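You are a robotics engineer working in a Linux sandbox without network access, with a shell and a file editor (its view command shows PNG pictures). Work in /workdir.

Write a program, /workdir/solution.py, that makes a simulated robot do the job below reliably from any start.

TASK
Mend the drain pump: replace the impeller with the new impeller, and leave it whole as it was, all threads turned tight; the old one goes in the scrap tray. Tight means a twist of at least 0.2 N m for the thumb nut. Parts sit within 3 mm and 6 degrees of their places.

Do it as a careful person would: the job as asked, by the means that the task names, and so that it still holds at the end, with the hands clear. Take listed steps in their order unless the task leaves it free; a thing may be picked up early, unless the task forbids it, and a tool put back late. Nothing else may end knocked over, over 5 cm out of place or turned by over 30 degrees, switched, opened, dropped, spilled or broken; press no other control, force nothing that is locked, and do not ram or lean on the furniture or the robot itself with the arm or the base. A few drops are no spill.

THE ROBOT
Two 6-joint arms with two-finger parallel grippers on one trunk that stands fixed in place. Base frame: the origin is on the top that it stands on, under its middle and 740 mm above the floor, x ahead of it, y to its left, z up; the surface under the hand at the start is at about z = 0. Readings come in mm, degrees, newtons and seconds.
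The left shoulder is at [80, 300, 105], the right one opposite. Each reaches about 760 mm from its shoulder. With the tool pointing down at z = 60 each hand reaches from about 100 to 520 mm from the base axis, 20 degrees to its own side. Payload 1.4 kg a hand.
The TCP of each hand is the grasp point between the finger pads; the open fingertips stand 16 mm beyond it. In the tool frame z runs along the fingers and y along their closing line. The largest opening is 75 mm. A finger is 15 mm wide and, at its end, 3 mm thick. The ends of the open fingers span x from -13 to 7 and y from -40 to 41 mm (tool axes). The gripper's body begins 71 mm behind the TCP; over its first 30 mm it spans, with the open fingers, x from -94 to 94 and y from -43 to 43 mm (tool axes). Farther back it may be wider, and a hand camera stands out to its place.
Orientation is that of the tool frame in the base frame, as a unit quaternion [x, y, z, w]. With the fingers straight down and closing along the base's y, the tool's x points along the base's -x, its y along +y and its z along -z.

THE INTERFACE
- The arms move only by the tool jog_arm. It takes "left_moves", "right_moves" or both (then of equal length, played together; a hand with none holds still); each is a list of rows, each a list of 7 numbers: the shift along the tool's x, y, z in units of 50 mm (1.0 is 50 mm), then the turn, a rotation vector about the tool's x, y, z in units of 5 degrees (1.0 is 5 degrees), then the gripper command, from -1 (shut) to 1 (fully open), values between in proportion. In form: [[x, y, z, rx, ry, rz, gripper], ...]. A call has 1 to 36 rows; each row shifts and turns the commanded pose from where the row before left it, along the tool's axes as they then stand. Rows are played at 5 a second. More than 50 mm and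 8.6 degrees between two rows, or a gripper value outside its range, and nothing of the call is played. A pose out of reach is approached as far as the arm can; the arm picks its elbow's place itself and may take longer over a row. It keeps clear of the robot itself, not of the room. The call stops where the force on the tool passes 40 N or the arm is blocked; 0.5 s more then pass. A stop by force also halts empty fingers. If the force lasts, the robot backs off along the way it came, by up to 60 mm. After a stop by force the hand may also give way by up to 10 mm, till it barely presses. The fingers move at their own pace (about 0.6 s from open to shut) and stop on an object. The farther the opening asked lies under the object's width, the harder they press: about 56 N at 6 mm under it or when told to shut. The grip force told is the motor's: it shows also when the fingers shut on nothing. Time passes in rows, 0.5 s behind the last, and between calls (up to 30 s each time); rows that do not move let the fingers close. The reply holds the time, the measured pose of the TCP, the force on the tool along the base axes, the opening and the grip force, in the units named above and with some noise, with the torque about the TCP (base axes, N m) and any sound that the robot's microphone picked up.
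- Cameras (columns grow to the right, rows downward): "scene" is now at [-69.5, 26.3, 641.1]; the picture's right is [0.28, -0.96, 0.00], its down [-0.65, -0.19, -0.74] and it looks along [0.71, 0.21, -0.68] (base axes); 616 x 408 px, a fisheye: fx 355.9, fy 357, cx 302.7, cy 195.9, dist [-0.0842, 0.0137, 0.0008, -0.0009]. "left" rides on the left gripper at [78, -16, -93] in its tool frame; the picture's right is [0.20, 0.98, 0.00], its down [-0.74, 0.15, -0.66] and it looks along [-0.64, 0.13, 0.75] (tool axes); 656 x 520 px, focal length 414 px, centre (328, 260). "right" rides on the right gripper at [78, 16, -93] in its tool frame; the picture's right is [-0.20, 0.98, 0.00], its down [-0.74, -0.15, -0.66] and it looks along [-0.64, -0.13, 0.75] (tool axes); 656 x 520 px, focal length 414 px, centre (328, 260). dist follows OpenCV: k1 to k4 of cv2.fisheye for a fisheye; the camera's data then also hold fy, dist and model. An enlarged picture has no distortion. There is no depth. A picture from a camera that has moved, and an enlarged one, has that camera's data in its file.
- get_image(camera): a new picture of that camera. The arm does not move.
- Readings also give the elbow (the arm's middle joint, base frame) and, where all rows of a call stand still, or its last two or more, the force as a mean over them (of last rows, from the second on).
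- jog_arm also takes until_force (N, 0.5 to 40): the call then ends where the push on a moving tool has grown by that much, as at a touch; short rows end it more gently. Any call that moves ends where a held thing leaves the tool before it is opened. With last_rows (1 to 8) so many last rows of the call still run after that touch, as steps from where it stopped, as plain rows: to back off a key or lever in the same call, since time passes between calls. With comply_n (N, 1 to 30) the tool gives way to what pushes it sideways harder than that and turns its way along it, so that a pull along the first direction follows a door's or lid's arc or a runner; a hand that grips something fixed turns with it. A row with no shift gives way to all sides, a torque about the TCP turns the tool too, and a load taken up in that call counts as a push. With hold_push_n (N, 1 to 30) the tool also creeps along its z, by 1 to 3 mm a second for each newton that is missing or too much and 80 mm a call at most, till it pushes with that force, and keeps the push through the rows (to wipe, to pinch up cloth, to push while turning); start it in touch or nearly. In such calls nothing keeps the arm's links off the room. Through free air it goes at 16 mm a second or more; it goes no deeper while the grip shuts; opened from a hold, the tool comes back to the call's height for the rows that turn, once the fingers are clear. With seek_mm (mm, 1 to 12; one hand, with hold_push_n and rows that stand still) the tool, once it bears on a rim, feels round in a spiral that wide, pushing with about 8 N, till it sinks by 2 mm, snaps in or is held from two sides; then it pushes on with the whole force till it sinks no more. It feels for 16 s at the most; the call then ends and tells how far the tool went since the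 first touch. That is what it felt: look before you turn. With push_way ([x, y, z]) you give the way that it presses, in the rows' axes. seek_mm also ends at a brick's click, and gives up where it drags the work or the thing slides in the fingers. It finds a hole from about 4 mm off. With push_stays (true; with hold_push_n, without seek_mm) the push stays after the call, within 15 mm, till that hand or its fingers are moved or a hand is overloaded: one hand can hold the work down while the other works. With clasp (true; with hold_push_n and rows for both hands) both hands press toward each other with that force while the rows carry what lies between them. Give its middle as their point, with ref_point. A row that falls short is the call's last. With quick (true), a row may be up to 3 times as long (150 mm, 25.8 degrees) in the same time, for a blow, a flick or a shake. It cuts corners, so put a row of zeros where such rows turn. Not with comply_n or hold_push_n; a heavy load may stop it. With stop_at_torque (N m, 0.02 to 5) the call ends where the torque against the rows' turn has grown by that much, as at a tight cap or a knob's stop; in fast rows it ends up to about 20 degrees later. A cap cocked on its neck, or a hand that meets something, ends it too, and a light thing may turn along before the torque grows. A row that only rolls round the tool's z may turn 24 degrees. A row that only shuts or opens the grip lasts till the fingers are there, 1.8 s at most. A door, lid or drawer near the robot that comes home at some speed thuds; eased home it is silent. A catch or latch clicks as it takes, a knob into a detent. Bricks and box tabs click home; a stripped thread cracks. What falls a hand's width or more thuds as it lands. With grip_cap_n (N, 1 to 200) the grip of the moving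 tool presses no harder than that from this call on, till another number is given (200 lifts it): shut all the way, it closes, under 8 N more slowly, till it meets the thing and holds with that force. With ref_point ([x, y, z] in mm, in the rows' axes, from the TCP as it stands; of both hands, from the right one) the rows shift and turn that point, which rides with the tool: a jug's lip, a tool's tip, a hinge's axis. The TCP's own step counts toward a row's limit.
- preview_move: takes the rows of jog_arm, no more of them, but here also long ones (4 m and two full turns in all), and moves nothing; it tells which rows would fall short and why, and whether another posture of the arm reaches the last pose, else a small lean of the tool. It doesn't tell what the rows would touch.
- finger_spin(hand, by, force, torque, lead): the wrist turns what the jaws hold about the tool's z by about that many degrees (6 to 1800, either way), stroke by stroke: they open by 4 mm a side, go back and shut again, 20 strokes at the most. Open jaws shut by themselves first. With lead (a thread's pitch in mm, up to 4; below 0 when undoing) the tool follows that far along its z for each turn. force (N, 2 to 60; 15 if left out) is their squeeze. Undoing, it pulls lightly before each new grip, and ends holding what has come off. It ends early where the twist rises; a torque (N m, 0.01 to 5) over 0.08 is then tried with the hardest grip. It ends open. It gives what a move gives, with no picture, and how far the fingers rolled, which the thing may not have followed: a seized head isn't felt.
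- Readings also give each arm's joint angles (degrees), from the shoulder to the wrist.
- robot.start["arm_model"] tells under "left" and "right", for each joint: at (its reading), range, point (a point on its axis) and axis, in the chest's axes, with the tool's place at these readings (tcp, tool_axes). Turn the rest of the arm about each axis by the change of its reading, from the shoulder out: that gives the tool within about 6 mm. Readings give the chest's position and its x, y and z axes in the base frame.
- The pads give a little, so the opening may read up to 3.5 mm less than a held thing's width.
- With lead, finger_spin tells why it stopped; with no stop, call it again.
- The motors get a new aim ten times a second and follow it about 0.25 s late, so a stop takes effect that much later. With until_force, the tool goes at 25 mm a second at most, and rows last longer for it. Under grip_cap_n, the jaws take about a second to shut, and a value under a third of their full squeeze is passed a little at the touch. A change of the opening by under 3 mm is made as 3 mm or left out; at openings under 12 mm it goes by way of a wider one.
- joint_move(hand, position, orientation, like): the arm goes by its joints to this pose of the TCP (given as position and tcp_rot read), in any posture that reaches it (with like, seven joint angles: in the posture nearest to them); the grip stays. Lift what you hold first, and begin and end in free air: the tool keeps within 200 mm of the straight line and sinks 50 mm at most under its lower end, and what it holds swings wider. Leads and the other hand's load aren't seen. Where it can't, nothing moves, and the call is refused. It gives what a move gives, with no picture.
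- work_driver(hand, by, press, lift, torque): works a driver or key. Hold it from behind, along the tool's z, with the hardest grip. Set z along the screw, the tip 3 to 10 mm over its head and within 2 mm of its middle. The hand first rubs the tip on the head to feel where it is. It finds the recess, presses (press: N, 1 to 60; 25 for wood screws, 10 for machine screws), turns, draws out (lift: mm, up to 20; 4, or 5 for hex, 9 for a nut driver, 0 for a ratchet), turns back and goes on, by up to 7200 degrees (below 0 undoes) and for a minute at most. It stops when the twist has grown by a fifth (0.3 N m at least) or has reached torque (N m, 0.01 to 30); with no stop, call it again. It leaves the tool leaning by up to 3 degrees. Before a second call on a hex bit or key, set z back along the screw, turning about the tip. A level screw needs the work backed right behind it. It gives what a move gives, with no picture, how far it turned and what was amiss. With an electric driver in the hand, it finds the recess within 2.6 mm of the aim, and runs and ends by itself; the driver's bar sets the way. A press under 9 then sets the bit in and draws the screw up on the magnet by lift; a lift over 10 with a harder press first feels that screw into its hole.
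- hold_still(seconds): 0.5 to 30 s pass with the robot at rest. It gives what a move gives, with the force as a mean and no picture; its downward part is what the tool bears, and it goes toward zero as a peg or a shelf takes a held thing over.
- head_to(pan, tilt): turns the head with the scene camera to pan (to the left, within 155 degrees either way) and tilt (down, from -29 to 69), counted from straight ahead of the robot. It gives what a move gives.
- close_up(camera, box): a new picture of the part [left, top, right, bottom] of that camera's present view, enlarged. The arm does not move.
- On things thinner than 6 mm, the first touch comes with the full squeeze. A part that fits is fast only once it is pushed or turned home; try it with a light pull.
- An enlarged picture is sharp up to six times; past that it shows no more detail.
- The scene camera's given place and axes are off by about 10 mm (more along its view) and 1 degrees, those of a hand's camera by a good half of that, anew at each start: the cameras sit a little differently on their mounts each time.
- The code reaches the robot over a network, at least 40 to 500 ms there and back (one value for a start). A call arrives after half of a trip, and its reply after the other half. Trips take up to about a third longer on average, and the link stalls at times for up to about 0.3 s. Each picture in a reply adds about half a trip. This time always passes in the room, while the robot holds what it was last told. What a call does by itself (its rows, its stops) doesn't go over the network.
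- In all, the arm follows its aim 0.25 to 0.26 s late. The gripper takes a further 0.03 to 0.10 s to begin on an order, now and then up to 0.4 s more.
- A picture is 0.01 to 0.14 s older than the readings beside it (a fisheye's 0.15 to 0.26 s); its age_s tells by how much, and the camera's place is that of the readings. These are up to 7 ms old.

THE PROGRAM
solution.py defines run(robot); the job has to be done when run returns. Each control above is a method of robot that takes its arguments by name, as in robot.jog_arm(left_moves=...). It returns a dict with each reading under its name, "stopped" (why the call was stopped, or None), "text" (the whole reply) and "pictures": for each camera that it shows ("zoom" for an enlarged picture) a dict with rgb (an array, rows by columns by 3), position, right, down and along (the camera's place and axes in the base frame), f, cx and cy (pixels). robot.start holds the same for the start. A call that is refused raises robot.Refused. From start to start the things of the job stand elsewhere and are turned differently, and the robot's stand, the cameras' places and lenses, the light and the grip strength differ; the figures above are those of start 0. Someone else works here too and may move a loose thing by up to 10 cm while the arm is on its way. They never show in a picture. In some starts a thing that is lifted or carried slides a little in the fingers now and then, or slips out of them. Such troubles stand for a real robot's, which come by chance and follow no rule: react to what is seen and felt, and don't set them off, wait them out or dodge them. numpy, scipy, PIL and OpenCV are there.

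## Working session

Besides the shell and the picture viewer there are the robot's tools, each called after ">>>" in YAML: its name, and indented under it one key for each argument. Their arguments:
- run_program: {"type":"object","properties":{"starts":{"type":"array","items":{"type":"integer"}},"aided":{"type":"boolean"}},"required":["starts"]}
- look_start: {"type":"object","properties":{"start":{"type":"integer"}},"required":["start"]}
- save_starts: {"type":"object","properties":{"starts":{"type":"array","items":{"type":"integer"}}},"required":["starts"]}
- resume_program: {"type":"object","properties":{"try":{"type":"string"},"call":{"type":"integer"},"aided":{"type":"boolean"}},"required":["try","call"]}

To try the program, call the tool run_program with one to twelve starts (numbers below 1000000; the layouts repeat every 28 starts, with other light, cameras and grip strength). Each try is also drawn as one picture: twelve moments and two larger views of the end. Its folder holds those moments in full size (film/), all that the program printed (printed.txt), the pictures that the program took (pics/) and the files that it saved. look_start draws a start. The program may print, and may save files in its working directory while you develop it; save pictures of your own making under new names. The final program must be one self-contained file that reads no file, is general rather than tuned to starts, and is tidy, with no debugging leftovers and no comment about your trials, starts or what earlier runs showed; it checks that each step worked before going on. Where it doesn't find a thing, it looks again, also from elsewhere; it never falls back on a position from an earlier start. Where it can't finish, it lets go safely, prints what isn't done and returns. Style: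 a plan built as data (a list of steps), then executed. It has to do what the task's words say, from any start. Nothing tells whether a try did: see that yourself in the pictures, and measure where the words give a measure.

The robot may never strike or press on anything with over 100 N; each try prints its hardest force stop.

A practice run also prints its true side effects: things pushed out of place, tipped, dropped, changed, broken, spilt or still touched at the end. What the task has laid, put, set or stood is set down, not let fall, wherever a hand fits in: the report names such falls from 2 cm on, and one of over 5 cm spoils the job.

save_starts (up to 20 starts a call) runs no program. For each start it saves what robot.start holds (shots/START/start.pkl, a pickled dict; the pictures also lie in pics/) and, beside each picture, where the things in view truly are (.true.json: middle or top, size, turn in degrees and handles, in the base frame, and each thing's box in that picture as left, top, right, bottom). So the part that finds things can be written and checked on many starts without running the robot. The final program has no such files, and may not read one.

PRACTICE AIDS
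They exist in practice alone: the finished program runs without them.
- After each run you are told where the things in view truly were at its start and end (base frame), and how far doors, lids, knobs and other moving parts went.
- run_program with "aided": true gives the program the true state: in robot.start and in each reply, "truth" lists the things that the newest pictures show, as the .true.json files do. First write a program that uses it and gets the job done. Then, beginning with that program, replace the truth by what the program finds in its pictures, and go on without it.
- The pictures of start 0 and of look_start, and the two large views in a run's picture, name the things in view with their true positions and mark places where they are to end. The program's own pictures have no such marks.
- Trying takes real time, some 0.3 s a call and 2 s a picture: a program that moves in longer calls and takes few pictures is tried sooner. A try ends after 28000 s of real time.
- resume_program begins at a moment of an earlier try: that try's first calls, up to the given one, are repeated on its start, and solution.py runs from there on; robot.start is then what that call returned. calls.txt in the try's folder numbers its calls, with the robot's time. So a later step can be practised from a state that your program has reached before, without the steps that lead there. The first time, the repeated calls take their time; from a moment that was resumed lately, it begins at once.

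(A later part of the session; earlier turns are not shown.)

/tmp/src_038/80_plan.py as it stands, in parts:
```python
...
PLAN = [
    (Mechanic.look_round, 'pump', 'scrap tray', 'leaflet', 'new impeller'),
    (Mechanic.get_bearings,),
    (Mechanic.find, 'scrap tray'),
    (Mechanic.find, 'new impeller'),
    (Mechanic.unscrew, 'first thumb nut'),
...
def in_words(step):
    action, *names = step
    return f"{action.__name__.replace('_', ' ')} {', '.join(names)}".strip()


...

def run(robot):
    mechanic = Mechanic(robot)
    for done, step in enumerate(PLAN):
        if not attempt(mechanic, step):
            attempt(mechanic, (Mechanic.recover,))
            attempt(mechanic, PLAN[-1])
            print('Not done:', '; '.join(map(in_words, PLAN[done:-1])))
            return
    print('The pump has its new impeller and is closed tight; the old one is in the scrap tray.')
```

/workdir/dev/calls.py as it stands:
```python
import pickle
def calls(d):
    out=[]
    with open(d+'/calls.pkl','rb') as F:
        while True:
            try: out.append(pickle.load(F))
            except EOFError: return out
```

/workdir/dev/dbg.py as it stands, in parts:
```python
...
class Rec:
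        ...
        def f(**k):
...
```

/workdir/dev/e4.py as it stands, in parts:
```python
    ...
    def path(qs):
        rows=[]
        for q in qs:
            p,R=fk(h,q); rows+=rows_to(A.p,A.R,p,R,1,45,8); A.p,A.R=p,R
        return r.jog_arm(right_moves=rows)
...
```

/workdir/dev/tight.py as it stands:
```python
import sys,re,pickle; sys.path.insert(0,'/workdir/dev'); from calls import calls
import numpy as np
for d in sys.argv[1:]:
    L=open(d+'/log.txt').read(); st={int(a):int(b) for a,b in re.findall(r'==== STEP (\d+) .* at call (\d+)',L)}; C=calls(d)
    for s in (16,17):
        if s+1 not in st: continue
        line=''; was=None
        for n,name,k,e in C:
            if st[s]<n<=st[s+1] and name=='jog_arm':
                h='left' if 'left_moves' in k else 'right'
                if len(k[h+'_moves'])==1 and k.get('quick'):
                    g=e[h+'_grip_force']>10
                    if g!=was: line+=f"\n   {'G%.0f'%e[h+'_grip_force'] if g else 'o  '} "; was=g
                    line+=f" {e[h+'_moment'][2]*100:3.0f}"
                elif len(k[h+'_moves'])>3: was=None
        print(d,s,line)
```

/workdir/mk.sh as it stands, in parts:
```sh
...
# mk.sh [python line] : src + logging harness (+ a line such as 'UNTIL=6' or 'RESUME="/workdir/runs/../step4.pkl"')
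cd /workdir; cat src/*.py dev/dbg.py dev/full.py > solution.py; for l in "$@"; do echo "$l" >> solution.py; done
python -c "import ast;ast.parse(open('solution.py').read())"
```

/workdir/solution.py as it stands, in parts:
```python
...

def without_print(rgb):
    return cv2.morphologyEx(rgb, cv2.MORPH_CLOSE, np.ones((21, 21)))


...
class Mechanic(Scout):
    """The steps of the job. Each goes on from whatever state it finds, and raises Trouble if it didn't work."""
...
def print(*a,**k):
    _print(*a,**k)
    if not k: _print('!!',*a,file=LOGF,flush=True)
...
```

```bash
cd /workdir && cat dev/moves.py; python dev/moves.py runs/039_start115 'thumb nut' 590 680 | cut -c1-200 | head -20;  python dev/moves.py runs/039_start126 'thumb nut' 555 610 | cut -c1-200 | head; python dev/tight.py runs/039_* | grep " G" | cut -c1-100
```

```text
# truth of one thing over time (only changes)
import sys; sys.path.insert(0,'/workdir/dev')
from calls import calls
import numpy as np
d,name,a,b=sys.argv[1],sys.argv[2],int(sys.argv[3]),int(sys.argv[4]); last=None
for n,_,k,e in calls(d):
    if a<=n<=b and e.get('truth'):
        now=sorted((t['centre'],t['yaw'],t['tilt']) for t in e['truth'] if t['name']==name and 'centre' in t)
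        if now and now!=last: print(n,now); last=now
590 [([238.0, 208.0, 8.0], -82.0, 0), ([250.0, 96.0, 132.0], -96.0, 0)]
598 [([160.0, 169.0, 8.0], -84.0, 1), ([250.0, 96.0, 132.0], -96.0, 0)]
599 [([148.0, 164.0, 8.0], -85.0, 0), ([250.0, 96.0, 132.0], -96.0, 0)]
615 [([147.0, 164.0, 8.0], -86.0, 1), ([250.0, 96.0, 132.0], -96.0, 0)]
616 [([146.0, 165.0, 17.0], -86.0, 1), ([250.0, 96.0, 132.0], -96.0, 0)]
617 [([145.0, 164.0, 61.0], -86.0, 0), ([250.0, 96.0, 132.0], -96.0, 0)]
619 [([225.0, 56.0, 170.0], -22.0, 2), ([250.0, 96.0, 132.0], -96.0, 0)]
621 [([246.0, 6.0, 155.0], -6.0, 3), ([250.0, 96.0, 132.0], -96.0, 0)]
622 [([246.0, 5.0, 155.0], -6.0, 3), ([250.0, 96.0, 132.0], -96.0, 0)]
624 [([247.0, 4.0, 151.0], -6.0, 3), ([250.0, 96.0, 132.0], -96.0, 0)]
626 [([247.0, 6.0, 151.0], -6.0, 3), ([250.0, 96.0, 132.0], -96.0, 0)]
627 [([248.0, 7.0, 152.0], -6.0, 3), ([250.0, 96.0, 132.0], -96.0, 0)]
628 [([249.0, 5.0, 152.0], -6.0, 2), ([250.0, 96.0, 132.0], -96.0, 0)]
629 [([247.0, 6.0, 152.0], -6.0, 3), ([250.0, 96.0, 132.0], -96.0, 0)]
631 [([247.0, 5.0, 152.0], -6.0, 3), ([250.0, 96.0, 132.0], -96.0, 0)]
632 [([248.0, 7.0, 151.0], -6.0, 3), ([250.0, 96.0, 132.0], -96.0, 0)]
633 [([249.0, 6.0, 151.0], -6.0, 3), ([250.0, 96.0, 132.0], -96.0, 0)]
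634 [([248.0, 6.0, 151.0], -6.0, 3), ([250.0, 96.0, 132.0], -96.0, 0)]
636 [([248.0, 5.0, 151.0], -6.0, 2), ([250.0, 96.0, 132.0], -96.0, 0)]
638 [([249.0, 6.0, 152.0], -6.0, 2), ([250.0, 96.0, 132.0], -96.0, 0)]
555 [([249.0, 209.0, 8.0], 20.0, 0), ([250.0, 96.0, 133.0], 14.0, 0)]
556 [([249.0, 209.0, 8.0], 20.0, 0), ([250.0, 96.0, 132.0], -129.0, 0)]
561 [([250.0, 96.0, 132.0], -129.0, 0), ([254.0, 214.0, 8.0], 20.0, 2)]
562 [([250.0, 96.0, 132.0], -129.0, 0), ([321.0, 269.0, 8.0], 19.0, 0)]
579 [([250.0, 96.0, 132.0], -129.0, 0), ([319.0, 269.0, 15.0], 19.0, 0)]
580 [([250.0, 96.0, 132.0], -129.0, 0), ([319.0, 269.0, 61.0], 19.0, 0)]
582 [([250.0, 96.0, 132.0], -129.0, 0), ([289.0, 39.0, 162.0], -9.0, 6)]
584 [([250.0, 6.0, 156.0], -11.0, 1), ([250.0, 96.0, 132.0], -129.0, 0)]
585 [([250.0, 6.0, 155.0], -11.0, 1), ([250.0, 96.0, 132.0], -129.0, 0)]
587 [([248.0, 6.0, 149.0], -12.0, 0), ([250.0, 96.0, 132.0], -129.0, 0)]
   G53   42  37  42  42  47
   G51   43  30  46  63
   G49   36  68  68
   G48   72  59  46
   G52   32  41  38  48  45
   G54   57  82  67
   G54   33  49  53
   G57   52  38  48  69
   G55   34  49  43  52
   G56   31  42  65
   G49   37  48  72
   G52   59  38  39
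   G54   25  38  45  38  45  44  44  47  59
   G53   35  28  47  68
   G52   39  50  44  53
   G50   55  54  35
   G46   45  49  46
   G44   73  54  27
   G49   34  42  51  42
   G52   49  32  37  69
   G48   45  46  40  32  49  63
   G47   53  51  32  38  62  53
   G46   48  61  65
   G49   50  32  31  60  50
```

View /workdir/runs/039_start115/film.png

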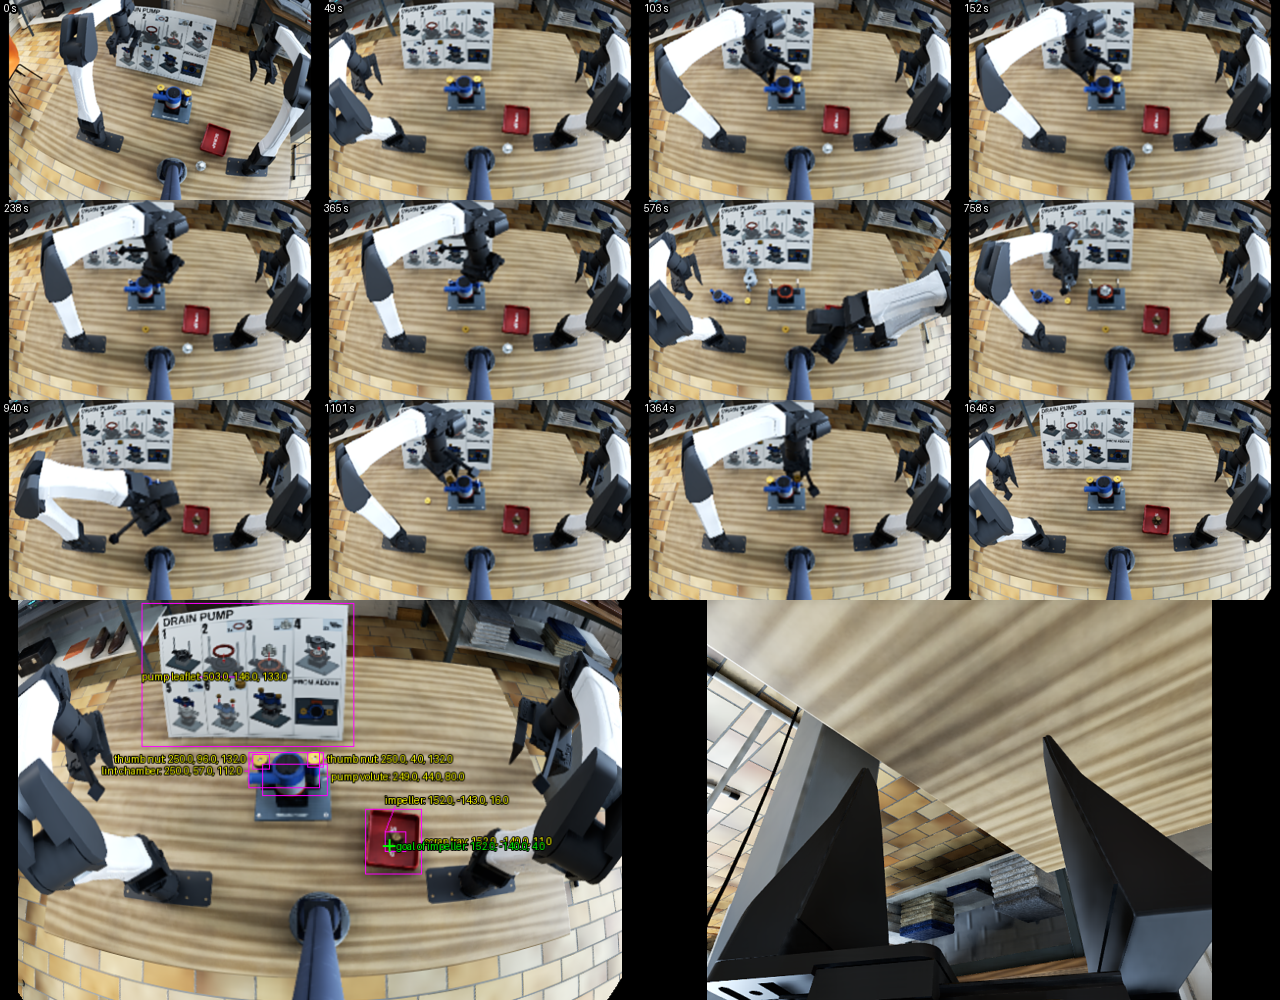

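```bash
cd /workdir && cp -r src /tmp/src_039 && cat src/*.py > solution.py && python - <<'EOF'
import ast,re,collections
s=open('solution.py').read(); t=ast.parse(s)
names=collections.Counter(re.findall(r'[A-Za-z_]\w*',s))
defs=[n.name for n in ast.walk(t) if isinstance(n,(ast.FunctionDef,ast.ClassDef))]
tops=[x.id for n in t.body if isinstance(n,ast.Assign) for tg in n.targets for x in ast.walk(tg) if isinstance(x,ast.Name)]
imps=[a.asname or a.name for n in t.body if isinstance(n,(ast.Import,ast.ImportFrom)) for a in n.names]
print('unused:',[d for d in defs+tops+imps if names[d]<2 and not d.startswith('__')])
print('long lines:',[i+1 for i,l in enumerate(s.split('\n')) if len(l)>120 or l.endswith(' ')])
print('file/truth use:',re.findall(r'open\(|pickle|truth|imwrite|imread|os\.|time\.',s))
print('prints:',[l.strip() for l in s.split('\n') if 'print(' in l and 'without_print' not in l])
print('comments:'); [print('  ',l[l.index('#'):]) for l in s.split('\n') if '#' in l and '-----' not in l]
print(len(s.split('\n')),'lines', repr(s[-60:]))
EOF
python -c "import solution"; rm -rf __pycache__; md5sum solution.py
```

```text
unused: []
long lines: []
file/truth use: []
prints: ["print(f'{in_words(step)}: {trouble}')", "print('Not done:', '; '.join(map(in_words, PLAN[done:-1])))", "print('The pump has its new impeller and is closed tight; the old one is in the scrap tray.')"]
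comments:
   # Each shape stands on z = 0, with the line of the pump's two studs along x.
   # What the robot keeps its hands out of: the mast, its foot and the feet of the arms.
   # The outer front edge and the inner back edge of a finger; y counts from its pad.
   # pixels
   # scores of a fit
   # N m a degree
   # how far a joint stays behind its aim
   # how far a link stays behind its motor
   # The height of the fingertips over a thing's foot, its width there, the opening to come with,
   # the tool's headings from which it can be held, and how far the arm may strain to pull it off.
   # Where a part belongs on the pump, how far over that place it meets its stud or shaft,
   # how far over it it comes to rest, and whether it has to be pressed home from there.
   # The angles by which a thing may be tipped after a fall, and the height and width of the part to take it by then.
   # The patch of colour that gives a thing away, and a lens through which its outline shows best.
   # A wrong side up can fit as well as the right one, but explains less of the picture.
   # beyond these the hand meets the table
   # The arm keeps clear of the robot by itself, so a little too near to that is still worth a try.
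   # An impeller's vanes show only faintly in soft light.
   # N m; the task's measure, with a margin for what the motors can feel
   # It stands on the rim, whose height is known: so far is the camera's distance off.
1696 lines "er and is closed tight; the old one is in the scrap tray.')\n"
302132e1291ef70a1a8ed165fa2df13f  solution.py
```

```bash
cd /workdir && python - <<'EOF'
p='src/80_plan.py'; s=open(p).read(); i=s.index('def run(robot):')
s=s[:i]+'''def run(robot):
    mechanic, undone = Mechanic(robot), list(PLAN)
    while undone and attempt(mechanic, undone[0]):
        undone.pop(0)
    if undone:
        attempt(mechanic, (Mechanic.recover,))
        if attempt(mechanic, (Mechanic.clear_hands,)):
            undone.pop()
    if undone:
        print('Not done:', '; '.join(map(in_words, undone)))
    else:
        print('The pump has its new impeller and is closed tight; the old one is in the scrap tray.')
'''
open(p,'w').write(s)
EOF
cat src/*.py > solution.py && python - <<'EOF'
import solution as S
for fail in (None,0,11,18):
    calls=[]
    S.Mechanic.__init__=lambda self,robot:None
    def attempt(m,step):
        calls.append(S.in_words(step)); return not (fail is not None and step==S.PLAN[fail])
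    S.attempt=attempt; S.run(None); print('   ',fail,len(calls),calls[-2:])
EOF
rm -rf __pycache__; md5sum solution.py; cp solution.py /tmp/final_1.py
```

```text
The pump has its new impeller and is closed tight; the old one is in the scrap tray.
    None 19 ['tighten first thumb nut', 'clear hands']
Not done: look round pump, scrap tray, leaflet, new impeller; get bearings; find scrap tray; find new impeller; unscrew first thumb nut; set aside first thumb nut; unscrew second thumb nut; set aside second thumb nut; set aside lint chamber; set aside volute; scrap old impeller, scrap tray; fit new impeller; fit volute; fit lint chamber; run down first thumb nut; run down second thumb nut; tighten second thumb nut; tighten first thumb nut
    0 3 ['recover', 'clear hands']
Not done: fit new impeller; fit volute; fit lint chamber; run down first thumb nut; run down second thumb nut; tighten second thumb nut; tighten first thumb nut
    11 14 ['recover', 'clear hands']
Not done: clear hands
    18 21 ['recover', 'clear hands']
8fdd8054c75cf8ebf2fda33265d3d8a8  solution.py
```

>>> run_program:
  starts: [18,19,20,21,22,23,24,25,26,27]
  aided: false

```text
start 18: the program ran to its end; ended at 1365 s after 698 calls; force stops 0; side effects: none; picture: runs/040_start18/film.png
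truly, at the start (base frame, mm): seal ring middle [250.0, 50.0, 62.0], turned -90.0 degrees; pump volute middle [250.0, 44.0, 80.0], turned -90.0 degrees; lint chamber middle [250.0, 57.0, 112.0], turned -90.0 degrees; new impeller middle [164.0, -131.0, 12.0], turned -162.0 degrees; thumb nut middle [250.0, 96.0, 132.0], turned -90.0 degrees; thumb nut middle [250.0, 4.0, 132.0], turned -90.0 degrees; scrap top [319.0, -107.0, 4.0], turned -20.0 degrees; pump leaflet middle [516.0, 157.0, 133.0], turned -86.0 degrees; scrap tray middle [319.0, -107.0, 11.0], turned -20.0 degrees
truly, at the end (base frame, mm): seal ring middle [250.0, 50.0, 62.0], turned -90.0 degrees; pump volute middle [250.0, 45.0, 80.0], turned -90.0 degrees; lint chamber middle [250.0, 58.0, 112.0], turned -90.0 degrees; new impeller middle [250.0, 50.0, 76.0], turned 179.0 degrees; thumb nut middle [250.0, 96.0, 132.0], turned -103.0 degrees; thumb nut middle [250.0, 4.0, 132.0], turned -37.0 degrees; impeller middle [317.0, -106.0, 16.0], turned -90.0 degrees; scrap top [319.0, -107.0, 4.0], turned -20.0 degrees; scrap tray middle [319.0, -107.0, 11.0], turned -20.0 degrees; pump leaflet middle [516.0, 157.0, 133.0], turned -86.0 degrees
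The pump has its new impeller and is closed tight; the old one is in the scrap tray.

start 19: the program ran to its end; ended at 1420 s after 712 calls; force stops 0; side effects: none; picture: runs/040_start19/film.png
truly, at the start (base frame, mm): seal ring middle [250.0, 50.0, 62.0], turned -90.0 degrees; pump volute middle [250.0, 44.0, 80.0], turned -90.0 degrees; lint chamber middle [250.0, 57.0, 112.0], turned -90.0 degrees; new impeller middle [146.0, -68.0, 12.0], turned 38.0 degrees; thumb nut middle [250.0, 96.0, 132.0], turned -90.0 degrees; thumb nut middle [250.0, 4.0, 132.0], turned -90.0 degrees; scrap top [276.0, -200.0, 4.0], turned -71.0 degrees; pump leaflet middle [498.0, 173.0, 133.0], turned -104.0 degrees; scrap tray middle [276.0, -200.0, 11.0], turned -71.0 degrees
truly, at the end (base frame, mm): seal ring middle [250.0, 50.0, 62.0], turned -90.0 degrees; pump volute middle [250.0, 45.0, 80.0], turned -90.0 degrees; lint chamber middle [250.0, 58.0, 112.0], turned -90.0 degrees; new impeller middle [250.0, 50.0, 76.0], turned 61.0 degrees; thumb nut middle [250.0, 96.0, 132.0], turned -124.0 degrees; thumb nut middle [250.0, 4.0, 132.0], turned -26.0 degrees; impeller middle [275.0, -199.0, 16.0], turned -131.0 degrees; scrap top [276.0, -200.0, 4.0], turned -71.0 degrees; scrap tray middle [276.0, -200.0, 11.0], turned -71.0 degrees; pump leaflet middle [498.0, 173.0, 133.0], turned -104.0 degrees
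The pump has its new impeller and is closed tight; the old one is in the scrap tray.

start 20: the program ran to its end; ended at 1664 s after 778 calls; force stops 0; side effects: none; picture: runs/040_start20/film.png
truly, at the start (base frame, mm): pump volute middle [287.0, -146.0, 80.0], turned -45.0 degrees; lint chamber middle [278.0, -136.0, 112.0], turned -45.0 degrees; new impeller middle [414.0, -186.0, 12.0], turned -67.0 degrees; thumb nut middle [250.0, -109.0, 132.0], turned -45.0 degrees; thumb nut middle [315.0, -174.0, 132.0], turned -45.0 degrees; scrap top [323.0, -369.0, 4.0], turned -18.0 degrees; scrap tray middle [323.0, -369.0, 11.0], turned -18.0 degrees; pump leaflet middle [480.0, 36.0, 133.0], turned -62.0 degrees
truly, at the end (base frame, mm): seal ring middle [283.0, -142.0, 62.0], turned -45.0 degrees; pump volute middle [287.0, -146.0, 80.0], turned -45.0 degrees; lint chamber middle [278.0, -136.0, 112.0], turned -46.0 degrees; thumb nut middle [250.0, -109.0, 132.0], turned -79.0 degrees; thumb nut middle [315.0, -174.0, 132.0], turned 5.0 degrees; impeller middle [328.0, -370.0, 16.0], turned -9.0 degrees; scrap top [325.0, -369.0, 4.0], turned -18.0 degrees; scrap tray middle [325.0, -369.0, 11.0], turned -18.0 degrees; pump leaflet middle [480.0, 36.0, 133.0], turned -62.0 degrees
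set aside first thumb nut: stopped in row 5 (right hand): the held thing left the tool; the commanded pose is now the measured one
scrap old impeller, scrap tray: the old impeller has to be taken another way
run down second thumb nut: stopped in row 6 (right hand): the held thing left the tool; the commanded pose is now the measured one
The pump has its new impeller and is closed tight; the old one is in the scrap tray.

start 21: the program ran to its end; ended at 508 s after 296 calls; force stops 24, the hardest at 40 N; side effects: none; picture: runs/040_start21/film.png
truly, at the start (base frame, mm): seal ring middle [250.0, 50.0, 62.0], turned -90.0 degrees; pump volute middle [250.0, 44.0, 80.0], turned -90.0 degrees; lint chamber middle [250.0, 57.0, 112.0], turned -90.0 degrees; new impeller middle [115.0, 17.0, 12.0], turned 64.0 degrees; thumb nut middle [250.0, 96.0, 132.0], turned -90.0 degrees; thumb nut middle [250.0, 4.0, 132.0], turned -90.0 degrees; scrap top [251.0, -150.0, 4.0], turned -88.0 degrees; pump leaflet middle [506.0, 40.0, 133.0], turned -81.0 degrees; scrap tray middle [251.0, -150.0, 11.0], turned -88.0 degrees
truly, at the end (base frame, mm): pump volute middle [250.0, 44.0, 80.0], turned -90.0 degrees; lint chamber middle [250.0, 57.0, 112.0], turned -90.0 degrees; new impeller middle [115.0, 17.0, 12.0], turned 64.0 degrees; thumb nut middle [248.0, 205.0, 8.0], turned -14.0 degrees; thumb nut middle [121.0, -92.0, 8.0], turned 92.0 degrees; scrap top [251.0, -150.0, 4.0], turned -88.0 degrees; scrap tray middle [251.0, -150.0, 11.0], turned -88.0 degrees
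humb nut: stopped in row 1 (right hand): the force on the tool passed its limit at 40 N (the readings are from after the stop); the commanded pose is now the measured one
recover: stopped in row 1 (right hand): the force on the tool passed its limit at 40 N (the readings are from after the stop); the commanded pose is now the measured one
recover: stopped in row 1 (right hand): the force on the tool passed its limit at 40 N (the readings are from after the stop); the commanded pose is now the measured one
recover: stopped in row 1 (right hand): the force on the tool passed its limit at 40 N (the readings are from after the stop); the commanded pose is now the measured one
recover: stopped in row 1 (right hand): the force on the tool passed its limit at 40 N (the readings are from after the stop); the commanded pose is now the measured one
recover: stopped in row 1 (right hand): the force on the tool passed its limit at 40 N (the readings are from after the stop); the commanded pose is now the measured one
recover: stopped in row 1 (right hand): the force on the tool passed its limit at 40 N (the readings are from after the stop); the commanded pose is now the measured one
recover: stopped in row 1 (right hand): the force on the tool passed its limit at 40 N (the readings are from after the stop); the commanded pose is now the measured one
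recover: stopped in row 1 (right hand): the force on the tool passed its limit at 40 N (the readings are from after the stop); the commanded pose is now the measured one
recover: stopped in row 1 (right hand): the force on the tool passed its limit at 40 N (the readings are from after the stop); the commanded pose is now the measured one
recover: stopped in row 1 (right hand): the force on the tool passed its limit at 40 N (the readings are from after the stop); the commanded pose is now the measured one
recover: stopped in row 1 (right hand): the force on the tool passed its limit at 40 N (the readings are from after the stop); the commanded pose is now the measured one
recover: stopped in row 1 (right hand): the force on the tool passed its limit at 40 N (the readings are from after the stop); the commanded pose is now the measured one
Not done: unscrew second thumb nut; set aside second thumb nut; set aside lint chamber; set aside volute; scrap old impeller, scrap tray; fit new impeller; fit volute; fit lint chamber; run down first thumb nut; run down second thumb nut; tighten second thumb nut; tighten first thumb nut

start 22: the program ran to its end; ended at 1851 s after 817 calls; force stops 0; side effects: none; picture: runs/040_start22/film.png
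truly, at the start (base frame, mm): seal ring middle [250.0, 50.0, 62.0], turned -90.0 degrees; pump volute middle [250.0, 44.0, 80.0], turned -90.0 degrees; lint chamber middle [250.0, 57.0, 112.0], turned -90.0 degrees; new impeller middle [47.0, -87.0, 12.0], turned 11.0 degrees; thumb nut middle [250.0, 96.0, 132.0], turned -90.0 degrees; thumb nut middle [250.0, 4.0, 132.0], turned -90.0 degrees; scrap top [205.0, -183.0, 4.0], turned -128.0 degrees; scrap tray middle [205.0, -183.0, 11.0], turned -128.0 degrees; pump leaflet middle [450.0, 53.0, 133.0], turned -91.0 degrees
truly, at the end (base frame, mm): seal ring middle [249.0, 50.0, 62.0], turned -90.0 degrees; pump volute middle [249.0, 44.0, 80.0], turned -90.0 degrees; lint chamber middle [250.0, 57.0, 112.0], turned -90.0 degrees; new impeller middle [250.0, 50.0, 76.0], turned -61.0 degrees; thumb nut middle [250.0, 96.0, 132.0], turned -111.0 degrees; thumb nut middle [250.0, 4.0, 132.0], turned -35.0 degrees; impeller middle [205.0, -185.0, 16.0], turned -148.0 degrees; scrap top [205.0, -183.0, 4.0], turned -128.0 degrees; scrap tray middle [205.0, -183.0, 11.0], turned -128.0 degrees; pump leaflet middle [450.0, 53.0, 133.0], turned -91.0 degrees
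set aside volute: stopped in row 10 (left hand): the held thing left the tool; the commanded pose is now the measured one
run down second thumb nut: the second thumb nut does not go on
The pump has its new impeller and is closed tight; the old one is in the scrap tray.

start 23: the program ran to its end; ended at 1203 s after 654 calls; force stops 0; side effects: none; picture: runs/040_start23/film.png
truly, at the start (base frame, mm): pump volute middle [250.0, -156.0, 80.0], turned -90.0 degrees; lint chamber middle [250.0, -143.0, 112.0], turned -90.0 degrees; new impeller middle [210.0, -314.0, 12.0], turned 5.0 degrees; thumb nut middle [250.0, -104.0, 132.0], turned -90.0 degrees; thumb nut middle [250.0, -196.0, 132.0], turned -90.0 degrees; scrap top [282.0, -451.0, 4.0], turned -86.0 degrees; pump leaflet middle [457.0, -144.0, 133.0], turned -90.0 degrees; scrap tray middle [282.0, -451.0, 11.0], turned -86.0 degrees
truly, at the end (base frame, mm): seal ring middle [250.0, -150.0, 62.0], turned -90.0 degrees; pump volute middle [250.0, -156.0, 80.0], turned -90.0 degrees; lint chamber middle [250.0, -143.0, 112.0], turned -91.0 degrees; new impeller middle [250.0, -150.0, 76.0], turned -1.0 degrees; thumb nut middle [250.0, -104.0, 132.0], turned -130.0 degrees; thumb nut middle [250.0, -196.0, 132.0], turned -46.0 degrees; impeller middle [280.0, -451.0, 16.0], turned -166.0 degrees; scrap top [282.0, -451.0, 4.0], turned -86.0 degrees; scrap tray middle [282.0, -451.0, 11.0], turned -86.0 degrees; pump leaflet middle [457.0, -144.0, 133.0], turned -90.0 degrees
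The pump has its new impeller and is closed tight; the old one is in the scrap tray.

start 24: the program ran to its end; ended at 1249 s after 766 calls; force stops 0; side effects: none; picture: runs/040_start24/film.png
truly, at the start (base frame, mm): seal ring middle [250.0, 0.0, 62.0], turned -90.0 degrees; pump volute middle [250.0, -6.0, 80.0], turned -90.0 degrees; lint chamber middle [250.0, 7.0, 112.0], turned -90.0 degrees; new impeller middle [274.0, 169.0, 12.0], turned 86.0 degrees; thumb nut middle [250.0, 46.0, 132.0], turned -90.0 degrees; thumb nut middle [250.0, -46.0, 132.0], turned -90.0 degrees; scrap top [167.0, -158.0, 4.0], turned -100.0 degrees; pump leaflet middle [494.0, -59.0, 133.0], turned -76.0 degrees; scrap tray middle [167.0, -158.0, 11.0], turned -100.0 degrees
truly, at the end (base frame, mm): seal ring middle [250.0, 0.0, 62.0], turned -90.0 degrees; pump volute middle [250.0, -5.0, 80.0], turned -90.0 degrees; lint chamber middle [250.0, 8.0, 112.0], turned -90.0 degrees; new impeller middle [250.0, 0.0, 76.0], turned 60.0 degrees; thumb nut middle [250.0, 46.0, 132.0], turned -70.0 degrees; thumb nut middle [250.0, -46.0, 132.0], turned -62.0 degrees; impeller middle [164.0, -160.0, 16.0], turned -150.0 degrees; scrap top [167.0, -158.0, 4.0], turned -100.0 degrees; scrap tray middle [167.0, -158.0, 11.0], turned -100.0 degrees; pump leaflet middle [494.0, -59.0, 133.0], turned -76.0 degrees
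fit new impeller: the new impeller is not where it was
The pump has its new impeller and is closed tight; the old one is in the scrap tray.

start 25: the program ran to its end; ended at 2575 s after 993 calls; force stops 0; side effects: none; picture: runs/040_start25/film.png
truly, at the start (base frame, mm): pump volute middle [250.0, 44.0, 80.0], turned -90.0 degrees; lint chamber middle [250.0, 57.0, 112.0], turned -90.0 degrees; new impeller middle [342.0, -84.0, 12.0], turned -93.0 degrees; thumb nut middle [250.0, 96.0, 132.0], turned -90.0 degrees; thumb nut middle [250.0, 4.0, 132.0], turned -90.0 degrees; scrap top [188.0, -216.0, 4.0], turned -76.0 degrees; scrap tray middle [188.0, -216.0, 11.0], turned -76.0 degrees; pump leaflet middle [508.0, 0.0, 133.0], turned -83.0 degrees
truly, at the end (base frame, mm): seal ring middle [250.0, 50.0, 63.0], turned -90.0 degrees; pump volute middle [357.0, 395.0, 15.0], turned -178.0 degrees; lint chamber middle [258.0, 267.0, 17.0], turned 31.0 degrees; new impeller middle [250.0, 50.0, 76.0], turned -60.0 degrees; thumb nut middle [123.0, 52.0, 8.0], turned -63.0 degrees; thumb nut middle [134.0, -60.0, 8.0], turned 25.0 degrees; impeller middle [187.0, -217.0, 16.0], turned -176.0 degrees; scrap top [188.0, -216.0, 4.0], turned -76.0 degrees; scrap tray middle [188.0, -216.0, 11.0], turned -76.0 degrees
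fit volute: stopped in row 9 (left hand): the held thing left the tool; the commanded pose is now the measured one
fit volute: the volute does not go on
fit volute: the volute does not go on
fit volute: the volute does not go on
fit volute: the volute does not go on
fit volute: the volute does not go on
fit volute: the volute does not go on
fit volute: the volute does not go on
fit volute: the volute does not go on
fit volute: the volute does not go on
fit volute: the volute does not go on
fit volute: the volute does not go on
Not done: fit volute; fit lint chamber; run down first thumb nut; run down second thumb nut; tighten second thumb nut; tighten first thumb nut

start 26: the program ran to its end; ended at 1507 s after 751 calls; force stops 0; side effects: none; picture: runs/040_start26/film.png
truly, at the start (base frame, mm): seal ring middle [250.0, 50.0, 62.0], turned -90.0 degrees; pump volute middle [250.0, 44.0, 80.0], turned -90.0 degrees; lint chamber middle [250.0, 57.0, 112.0], turned -90.0 degrees; new impeller middle [133.0, 28.0, 12.0], turned -7.0 degrees; thumb nut middle [250.0, 96.0, 132.0], turned -90.0 degrees; thumb nut middle [250.0, 4.0, 132.0], turned -90.0 degrees; scrap top [202.0, -144.0, 4.0], turned -147.0 degrees; pump leaflet middle [488.0, 135.0, 133.0], turned -80.0 degrees; scrap tray middle [202.0, -144.0, 11.0], turned -147.0 degrees
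truly, at the end (base frame, mm): seal ring middle [251.0, 49.0, 63.0], turned -90.0 degrees; pump volute middle [250.0, 44.0, 80.0], turned -90.0 degrees; lint chamber middle [250.0, 57.0, 112.0], turned -91.0 degrees; new impeller middle [250.0, 50.0, 76.0], turned 0.0 degrees; thumb nut middle [250.0, 96.0, 132.0], turned -72.0 degrees; thumb nut middle [250.0, 4.0, 133.0], turned -52.0 degrees; impeller middle [201.0, -144.0, 16.0], turned -47.0 degrees; scrap top [202.0, -144.0, 4.0], turned -147.0 degrees; scrap tray middle [202.0, -144.0, 11.0], turned -147.0 degrees; pump leaflet middle [492.0, 135.0, 133.0], turned -81.0 degrees
The pump has its new impeller and is closed tight; the old one is in the scrap tray.

start 27: the program ran to its end; ended at 1106 s after 709 calls; force stops 0; side effects: none; picture: runs/040_start27/film.png
truly, at the start (base frame, mm): seal ring middle [250.0, 50.0, 62.0], turned -90.0 degrees; pump volute middle [250.0, 44.0, 80.0], turned -90.0 degrees; lint chamber middle [250.0, 57.0, 112.0], turned -90.0 degrees; new impeller middle [203.0, -102.0, 12.0], turned -110.0 degrees; thumb nut middle [250.0, 96.0, 132.0], turned -90.0 degrees; thumb nut middle [250.0, 4.0, 132.0], turned -90.0 degrees; scrap top [313.0, -154.0, 4.0], turned -171.0 degrees; scrap tray middle [313.0, -154.0, 11.0], turned -171.0 degrees; pump leaflet middle [533.0, -12.0, 133.0], turned -101.0 degrees
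truly, at the end (base frame, mm): seal ring middle [250.0, 50.0, 62.0], turned -90.0 degrees; pump volute middle [250.0, 44.0, 80.0], turned -90.0 degrees; lint chamber middle [250.0, 58.0, 112.0], turned -90.0 degrees; thumb nut middle [250.0, 96.0, 132.0], turned -143.0 degrees; thumb nut middle [250.0, 4.0, 132.0], turned 14.0 degrees; impeller middle [314.0, -154.0, 16.0], turned -130.0 degrees; scrap top [313.0, -154.0, 4.0], turned -171.0 degrees; scrap tray middle [313.0, -154.0, 11.0], turned -171.0 degrees
run down second thumb nut: the second thumb nut is not where it was
The pump has its new impeller and is closed tight; the old one is in the scrap tray.
```

```bash
cd /workdir; ls runs/040_start21; cut -c1-200 runs/040_start21/printed.txt | head -8; head -3 runs/040_start21/calls.txt | cut -c1-300; sed -n 165,225p runs/040_start21/calls.txt | cut -c1-220
```

```text
calls.txt
film
film.png
pics
printed.txt
solution.py
unscrew second thumb nut: stopped in row 3 (right hand): the force on the tool passed its limit at 40 N (the readings are from after the stop); the commanded pose is now the measured one
unscrew second thumb nut: stopped in row 1 (right hand): the force on the tool passed its limit at 40 N (the readings are from after the stop); the commanded pose is now the measured one
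unscrew second thumb nut: stopped in row 1 (right hand): the force on the tool passed its limit at 40 N (the readings are from after the stop); the commanded pose is now the measured one
unscrew second thumb nut: stopped in row 1 (right hand): the force on the tool passed its limit at 40 N (the readings are from after the stop); the commanded pose is now the measured one
unscrew second thumb nut: stopped in row 1 (right hand): the force on the tool passed its limit at 40 N (the readings are from after the stop); the commanded pose is now the measured one
unscrew second thumb nut: stopped in row 1 (right hand): the force on the tool passed its limit at 40 N (the readings are from after the stop); the commanded pose is now the measured one
unscrew second thumb nut: stopped in row 1 (right hand): the force on the tool passed its limit at 40 N (the readings are from after the stop); the commanded pose is now the measured one
unscrew second thumb nut: stopped in row 1 (right hand): the force on the tool passed its limit at 40 N (the readings are from after the stop); the commanded pose is now the measured one
1 1.3 s head_to
2 1.4 s get_image
3 1.6 s close_up
165 358.3 s jog_arm
166 359.1 s jog_arm
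167 359.9 s jog_arm
168 363.3 s jog_arm
169 363.4 s get_image
170 364.9 s jog_arm
171 365.9 s jog_arm
172 368.5 s jog_arm
173 369.3 s jog_arm
174 370.3 s jog_arm
175 373.7 s jog_arm
176 373.8 s get_image
177 375.4 s jog_arm
178 376.4 s jog_arm
179 379.0 s jog_arm
180 379.8 s jog_arm
181 380.6 s jog_arm
182 384.0 s jog_arm
183 384.1 s get_image
184 385.6 s jog_arm
185 386.6 s jog_arm
186 389.2 s jog_arm
187 390.0 s jog_arm
188 390.8 s jog_arm
189 394.2 s jog_arm
190 394.3 s get_image
191 395.9 s jog_arm
192 396.9 s jog_arm
193 399.4 s jog_arm
194 400.3 s jog_arm
195 401.1 s jog_arm
196 404.4 s jog_arm
197 404.5 s get_image
198 406.2 s jog_arm
199 407.2 s jog_arm
200 409.8 s jog_arm
201 410.6 s jog_arm
202 411.4 s jog_arm
203 415.0 s jog_arm
204 415.1 s get_image
205 416.7 s jog_arm
206 417.7 s jog_arm
207 420.3 s jog_arm
208 421.1 s jog_arm
209 422.5 s jog_arm
210 423.3 s joint_move
211 424.3 s jog_arm
212 425.3 s jog_arm
213 426.1 s joint_move
214 427.0 s jog_arm
215 428.1 s jog_arm
216 428.9 s joint_move
217 429.7 s jog_arm
218 430.7 s jog_arm
219 431.6 s jog_arm
220 432.4 s joint_move
221 433.2 s jog_arm
222 434.0 s jog_arm
223 434.9 s jog_arm
224 435.7 s joint_move
225 436.5 s jog_arm
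```

View /workdir/runs/040_start21/film.png

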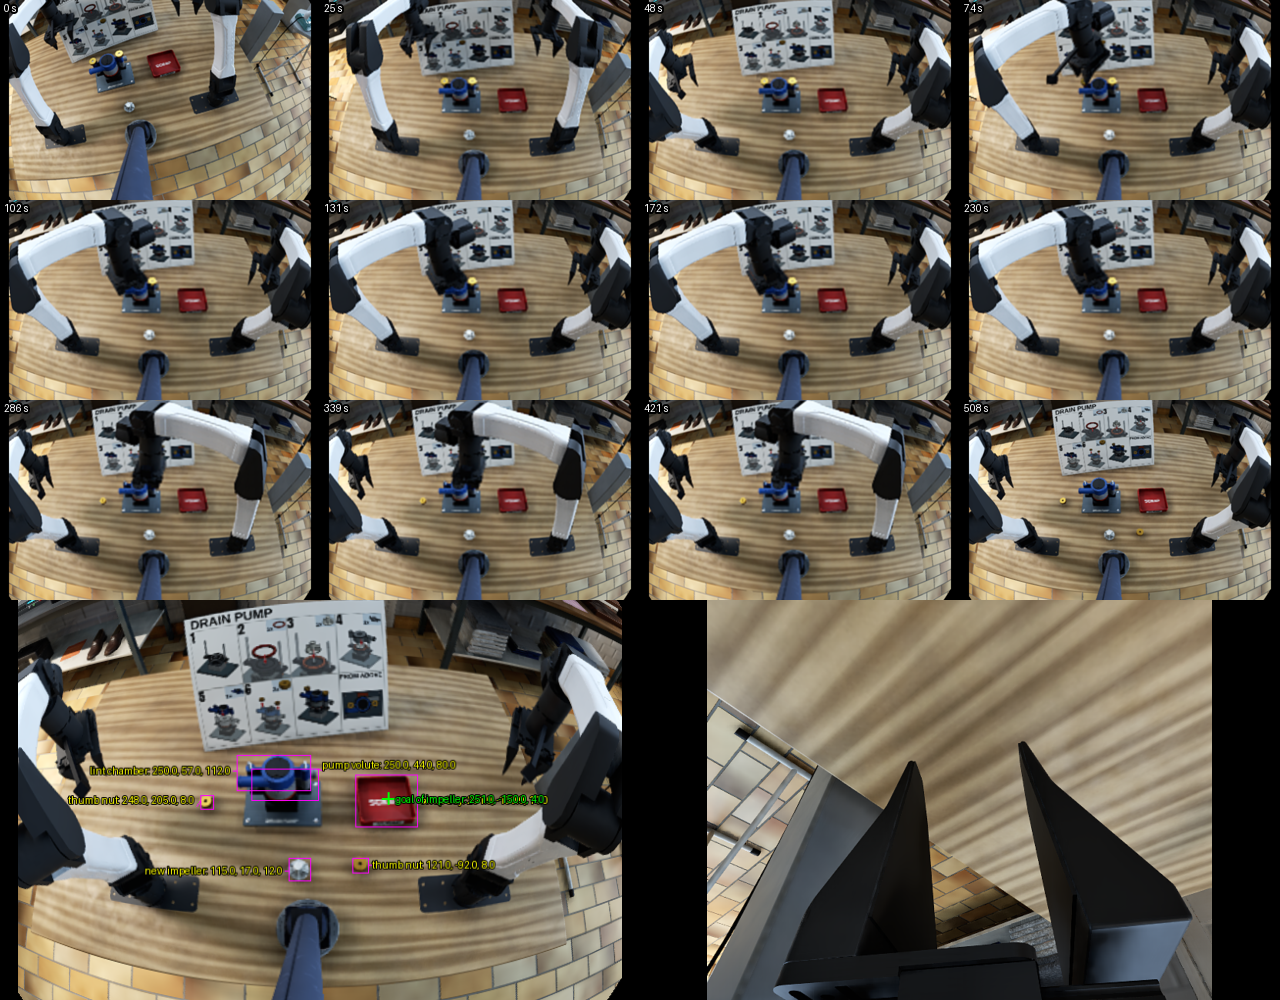

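View /workdir/runs/040_start25/film.png

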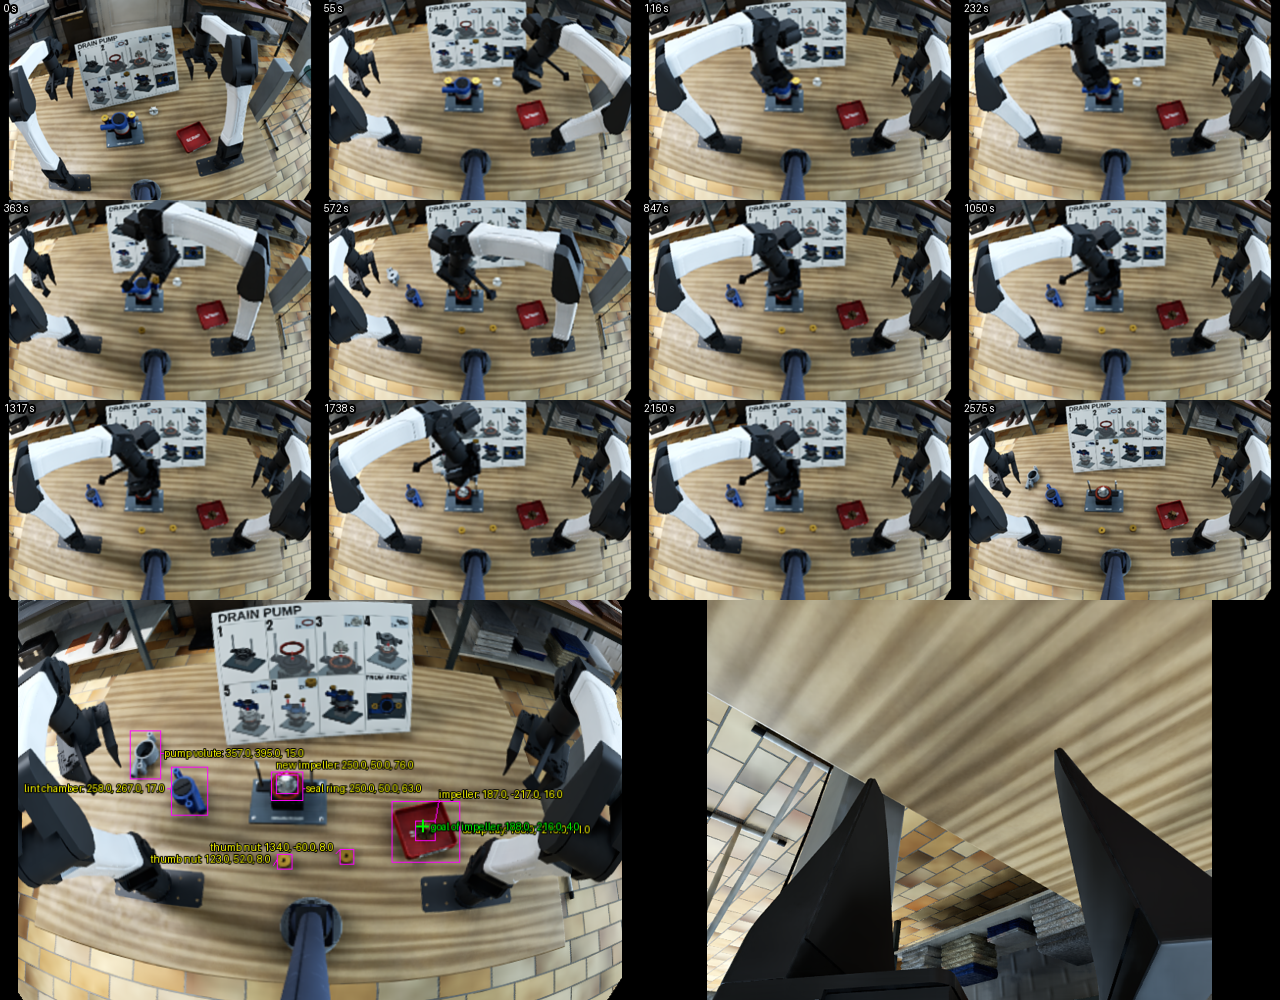

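```bash
cd /workdir && ls runs/040_start25/pics/*.png | wc -l; python - <<'EOF'
import glob,os
for d in ('runs/040_start25','runs/040_start21'):
    files=sorted(glob.glob(d+'/pics/*.png'),key=lambda f:int(os.path.basename(f).split('_')[0]))
    print(d,[os.path.basename(f)[:-4] for f in files][-8:] if '21' in d else ' '.join(os.path.basename(f)[:-4] for f in files[100:175]))
EOF
sed -n 385,470p runs/040_start25/calls.txt | awk '{printf "%s:%s:%s ",$1,$2,substr($4,1,5)}'; echo; cat mont.py; sed -n 225,296p runs/040_start21/calls.txt | awk '{printf "%s:%s:%s ",$1,$2,substr($4,1,5)}'
```

```text
236
runs/040_start25 449_left 457_left 460_left 463_left 465_left 470_left 476_left 481_left 492_left 497_left 501_left 504_left 509_left 513_left 517_left 521_left 524_left 526_left 531_left 536_left 548_left 552_left 556_left 561_left 565_left 569_left 573_left 577_left 580_left 582_left 587_left 597_left 602_left 606_left 610_left 614_left 618_left 623_left 626_left 629_left 631_left 635_left 646_left 651_left 655_left 659_left 663_left 667_left 672_left 675_left 678_left 680_left 685_left 687_left 698_left 703_left 707_left 711_left 715_left 719_left 723_left 727_left 730_left 732_left 737_left 748_left 752_left 756_left 761_left 765_left 769_left 773_left 776_left 779_left 781_left
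runs/040_start21 ['203_right', '210_right', '218_right', '225_right', '233_right', '240_right', '321_right', '335_right']
385:686.7:close 386:688.2:close 387:691.6:jog_a 388:691.8:get_i 389:692.1:close 390:695.4:close 391:698.8:close 392:701.9:close 393:705.7:jog_a 394:709.8:jog_a 395:710.0:get_i 396:710.3:close 397:717.8:jog_a 398:720.3:jog_a 399:721.2:joint 400:721.4:get_i 401:724.5:jog_a 402:724.6:get_i 403:728.5:jog_a 404:728.6:get_i 405:732.4:jog_a 406:733.2:jog_a 407:734.1:jog_a 408:735.0:jog_a 409:736.1:jog_a 410:737.0:jog_a 411:739.0:jog_a 412:739.2:get_i 413:754.8:jog_a 414:754.9:get_i 415:766.9:jog_a 416:767.8:joint 417:768.0:get_i 418:777.5:jog_a 419:777.6:get_i 420:787.0:jog_a 421:787.9:jog_a 422:788.7:jog_a 423:789.6:jog_a 424:789.8:get_i 425:799.5:jog_a 426:800.4:jog_a 427:801.2:jog_a 428:802.1:jog_a 429:802.3:get_i 430:812.1:jog_a 431:813.0:jog_a 432:814.0:jog_a 433:814.9:jog_a 434:815.1:get_i 435:824.9:jog_a 436:825.8:jog_a 437:826.7:jog_a 438:827.6:jog_a 439:828.5:jog_a 440:829.3:jog_a 441:830.2:jog_a 442:831.1:jog_a 443:832.0:jog_a 444:832.9:jog_a 445:833.1:get_i 446:847.3:jog_a 447:848.1:jog_a 448:849.0:jog_a 449:849.2:get_i 450:863.3:jog_a 451:864.2:jog_a 452:865.0:jog_a 453:865.2:get_i 454:878.7:jog_a 455:879.6:jog_a 456:879.8:get_i 457:893.4:jog_a 458:894.2:jog_a 459:895.1:jog_a 460:895.3:get_i 461:908.4:jog_a 462:909.3:jog_a 463:910.2:jog_a 464:910.3:get_i 465:924.6:jog_a 466:925.5:jog_a 467:926.4:jog_a 468:926.5:get_i 469:940.2:jog_a 470:942.3:jog_a 
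import sys
from PIL import Image, ImageDraw
def mont(files,out,cols=2,size=None,label=True):
    ims=[Image.open(f).convert('RGB') for f in files]
    if size: ims=[i.resize((size,int(i.height*size/i.width)),Image.LANCZOS) for i in ims]
    w=max(i.width for i in ims);h=max(i.height for i in ims)
    rows=(len(ims)+cols-1)//cols
    M=Image.new('RGB',(w*cols,h*rows))
    for k,i in enumerate(ims):
        if label: ImageDraw.Draw(i).text((3,3),'/'.join(files[k].split('/')[-3:]),fill=(255,255,0))
        M.paste(i,((k%cols)*w,(k//cols)*h))
    M.save(out)
if __name__=='__main__':
    mont(sys.argv[4:],sys.argv[1],int(sys.argv[2]),int(sys.argv[3]) or None)
225:436.5:jog_a 226:437.5:jog_a 227:438.4:joint 228:439.2:jog_a 229:440.3:jog_a 230:441.1:joint 231:441.9:jog_a 232:442.9:jog_a 233:443.7:joint 234:444.6:jog_a 235:445.4:jog_a 236:446.2:jog_a 237:447.1:joint 238:447.9:jog_a 239:448.8:jog_a 240:449.6:joint 241:450.4:jog_a 242:451.5:jog_a 243:452.3:joint 244:453.1:jog_a 245:454.1:jog_a 246:455.1:joint 247:455.9:jog_a 248:456.8:jog_a 249:457.6:joint 250:458.4:jog_a 251:459.4:jog_a 252:460.2:joint 253:460.9:jog_a 254:462.0:jog_a 255:462.8:joint 256:463.6:jog_a 257:464.5:jog_a 258:465.3:joint 259:466.3:jog_a 260:467.3:jog_a 261:468.1:joint 262:468.9:jog_a 263:469.9:jog_a 264:470.7:joint 265:471.5:jog_a 266:472.4:jog_a 267:473.2:joint 268:474.0:jog_a 269:474.9:jog_a 270:475.7:joint 271:476.8:jog_a 272:477.6:joint 273:478.4:jog_a 274:479.3:jog_a 275:480.1:joint 276:481.2:jog_a 277:482.0:joint 278:483.1:jog_a 279:483.9:joint 280:489.9:jog_a 281:490.7:joint 282:490.8:get_i 283:491.8:jog_a 284:492.6:jog_a 285:493.4:jog_a 286:494.2:jog_a 287:495.0:jog_a 288:495.8:jog_a 289:496.6:jog_a 290:497.4:jog_a 291:498.2:jog_a 292:499.0:jog_a 293:500.0:jog_a 294:501.6:jog_a 295:501.7:get_i 296:507.5:jog_a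 
```

```bash
cd /workdir/runs/040_start25/pics && python - <<'EOF'
import glob,os
files=sorted(glob.glob('*.png'),key=lambda f:int(f.split('_')[0]))
print(' '.join(f[:-4] for f in files[84:108]))
EOF
cd /workdir; P=runs/040_start25/pics; python mont.py /tmp/m25.png 3 520 $P/449_left.png $P/457_left.png $P/463_left.png $P/470_left.png $P/481_left.png $P/497_left.png; P=runs/040_start21/pics; python mont.py /tmp/m21.png 2 560 $P/233_right.png $P/240_right.png $P/321_right.png $P/335_right.png
```

```text
414_left 416_left 424_left 427_left 428_zoom 429_zoom 430_zoom 432_left 433_zoom 434_zoom 435_zoom 436_zoom 440_right 441_zoom 445_left 447_left 449_left 457_left 460_left 463_left 465_left 470_left 476_left 481_left
```

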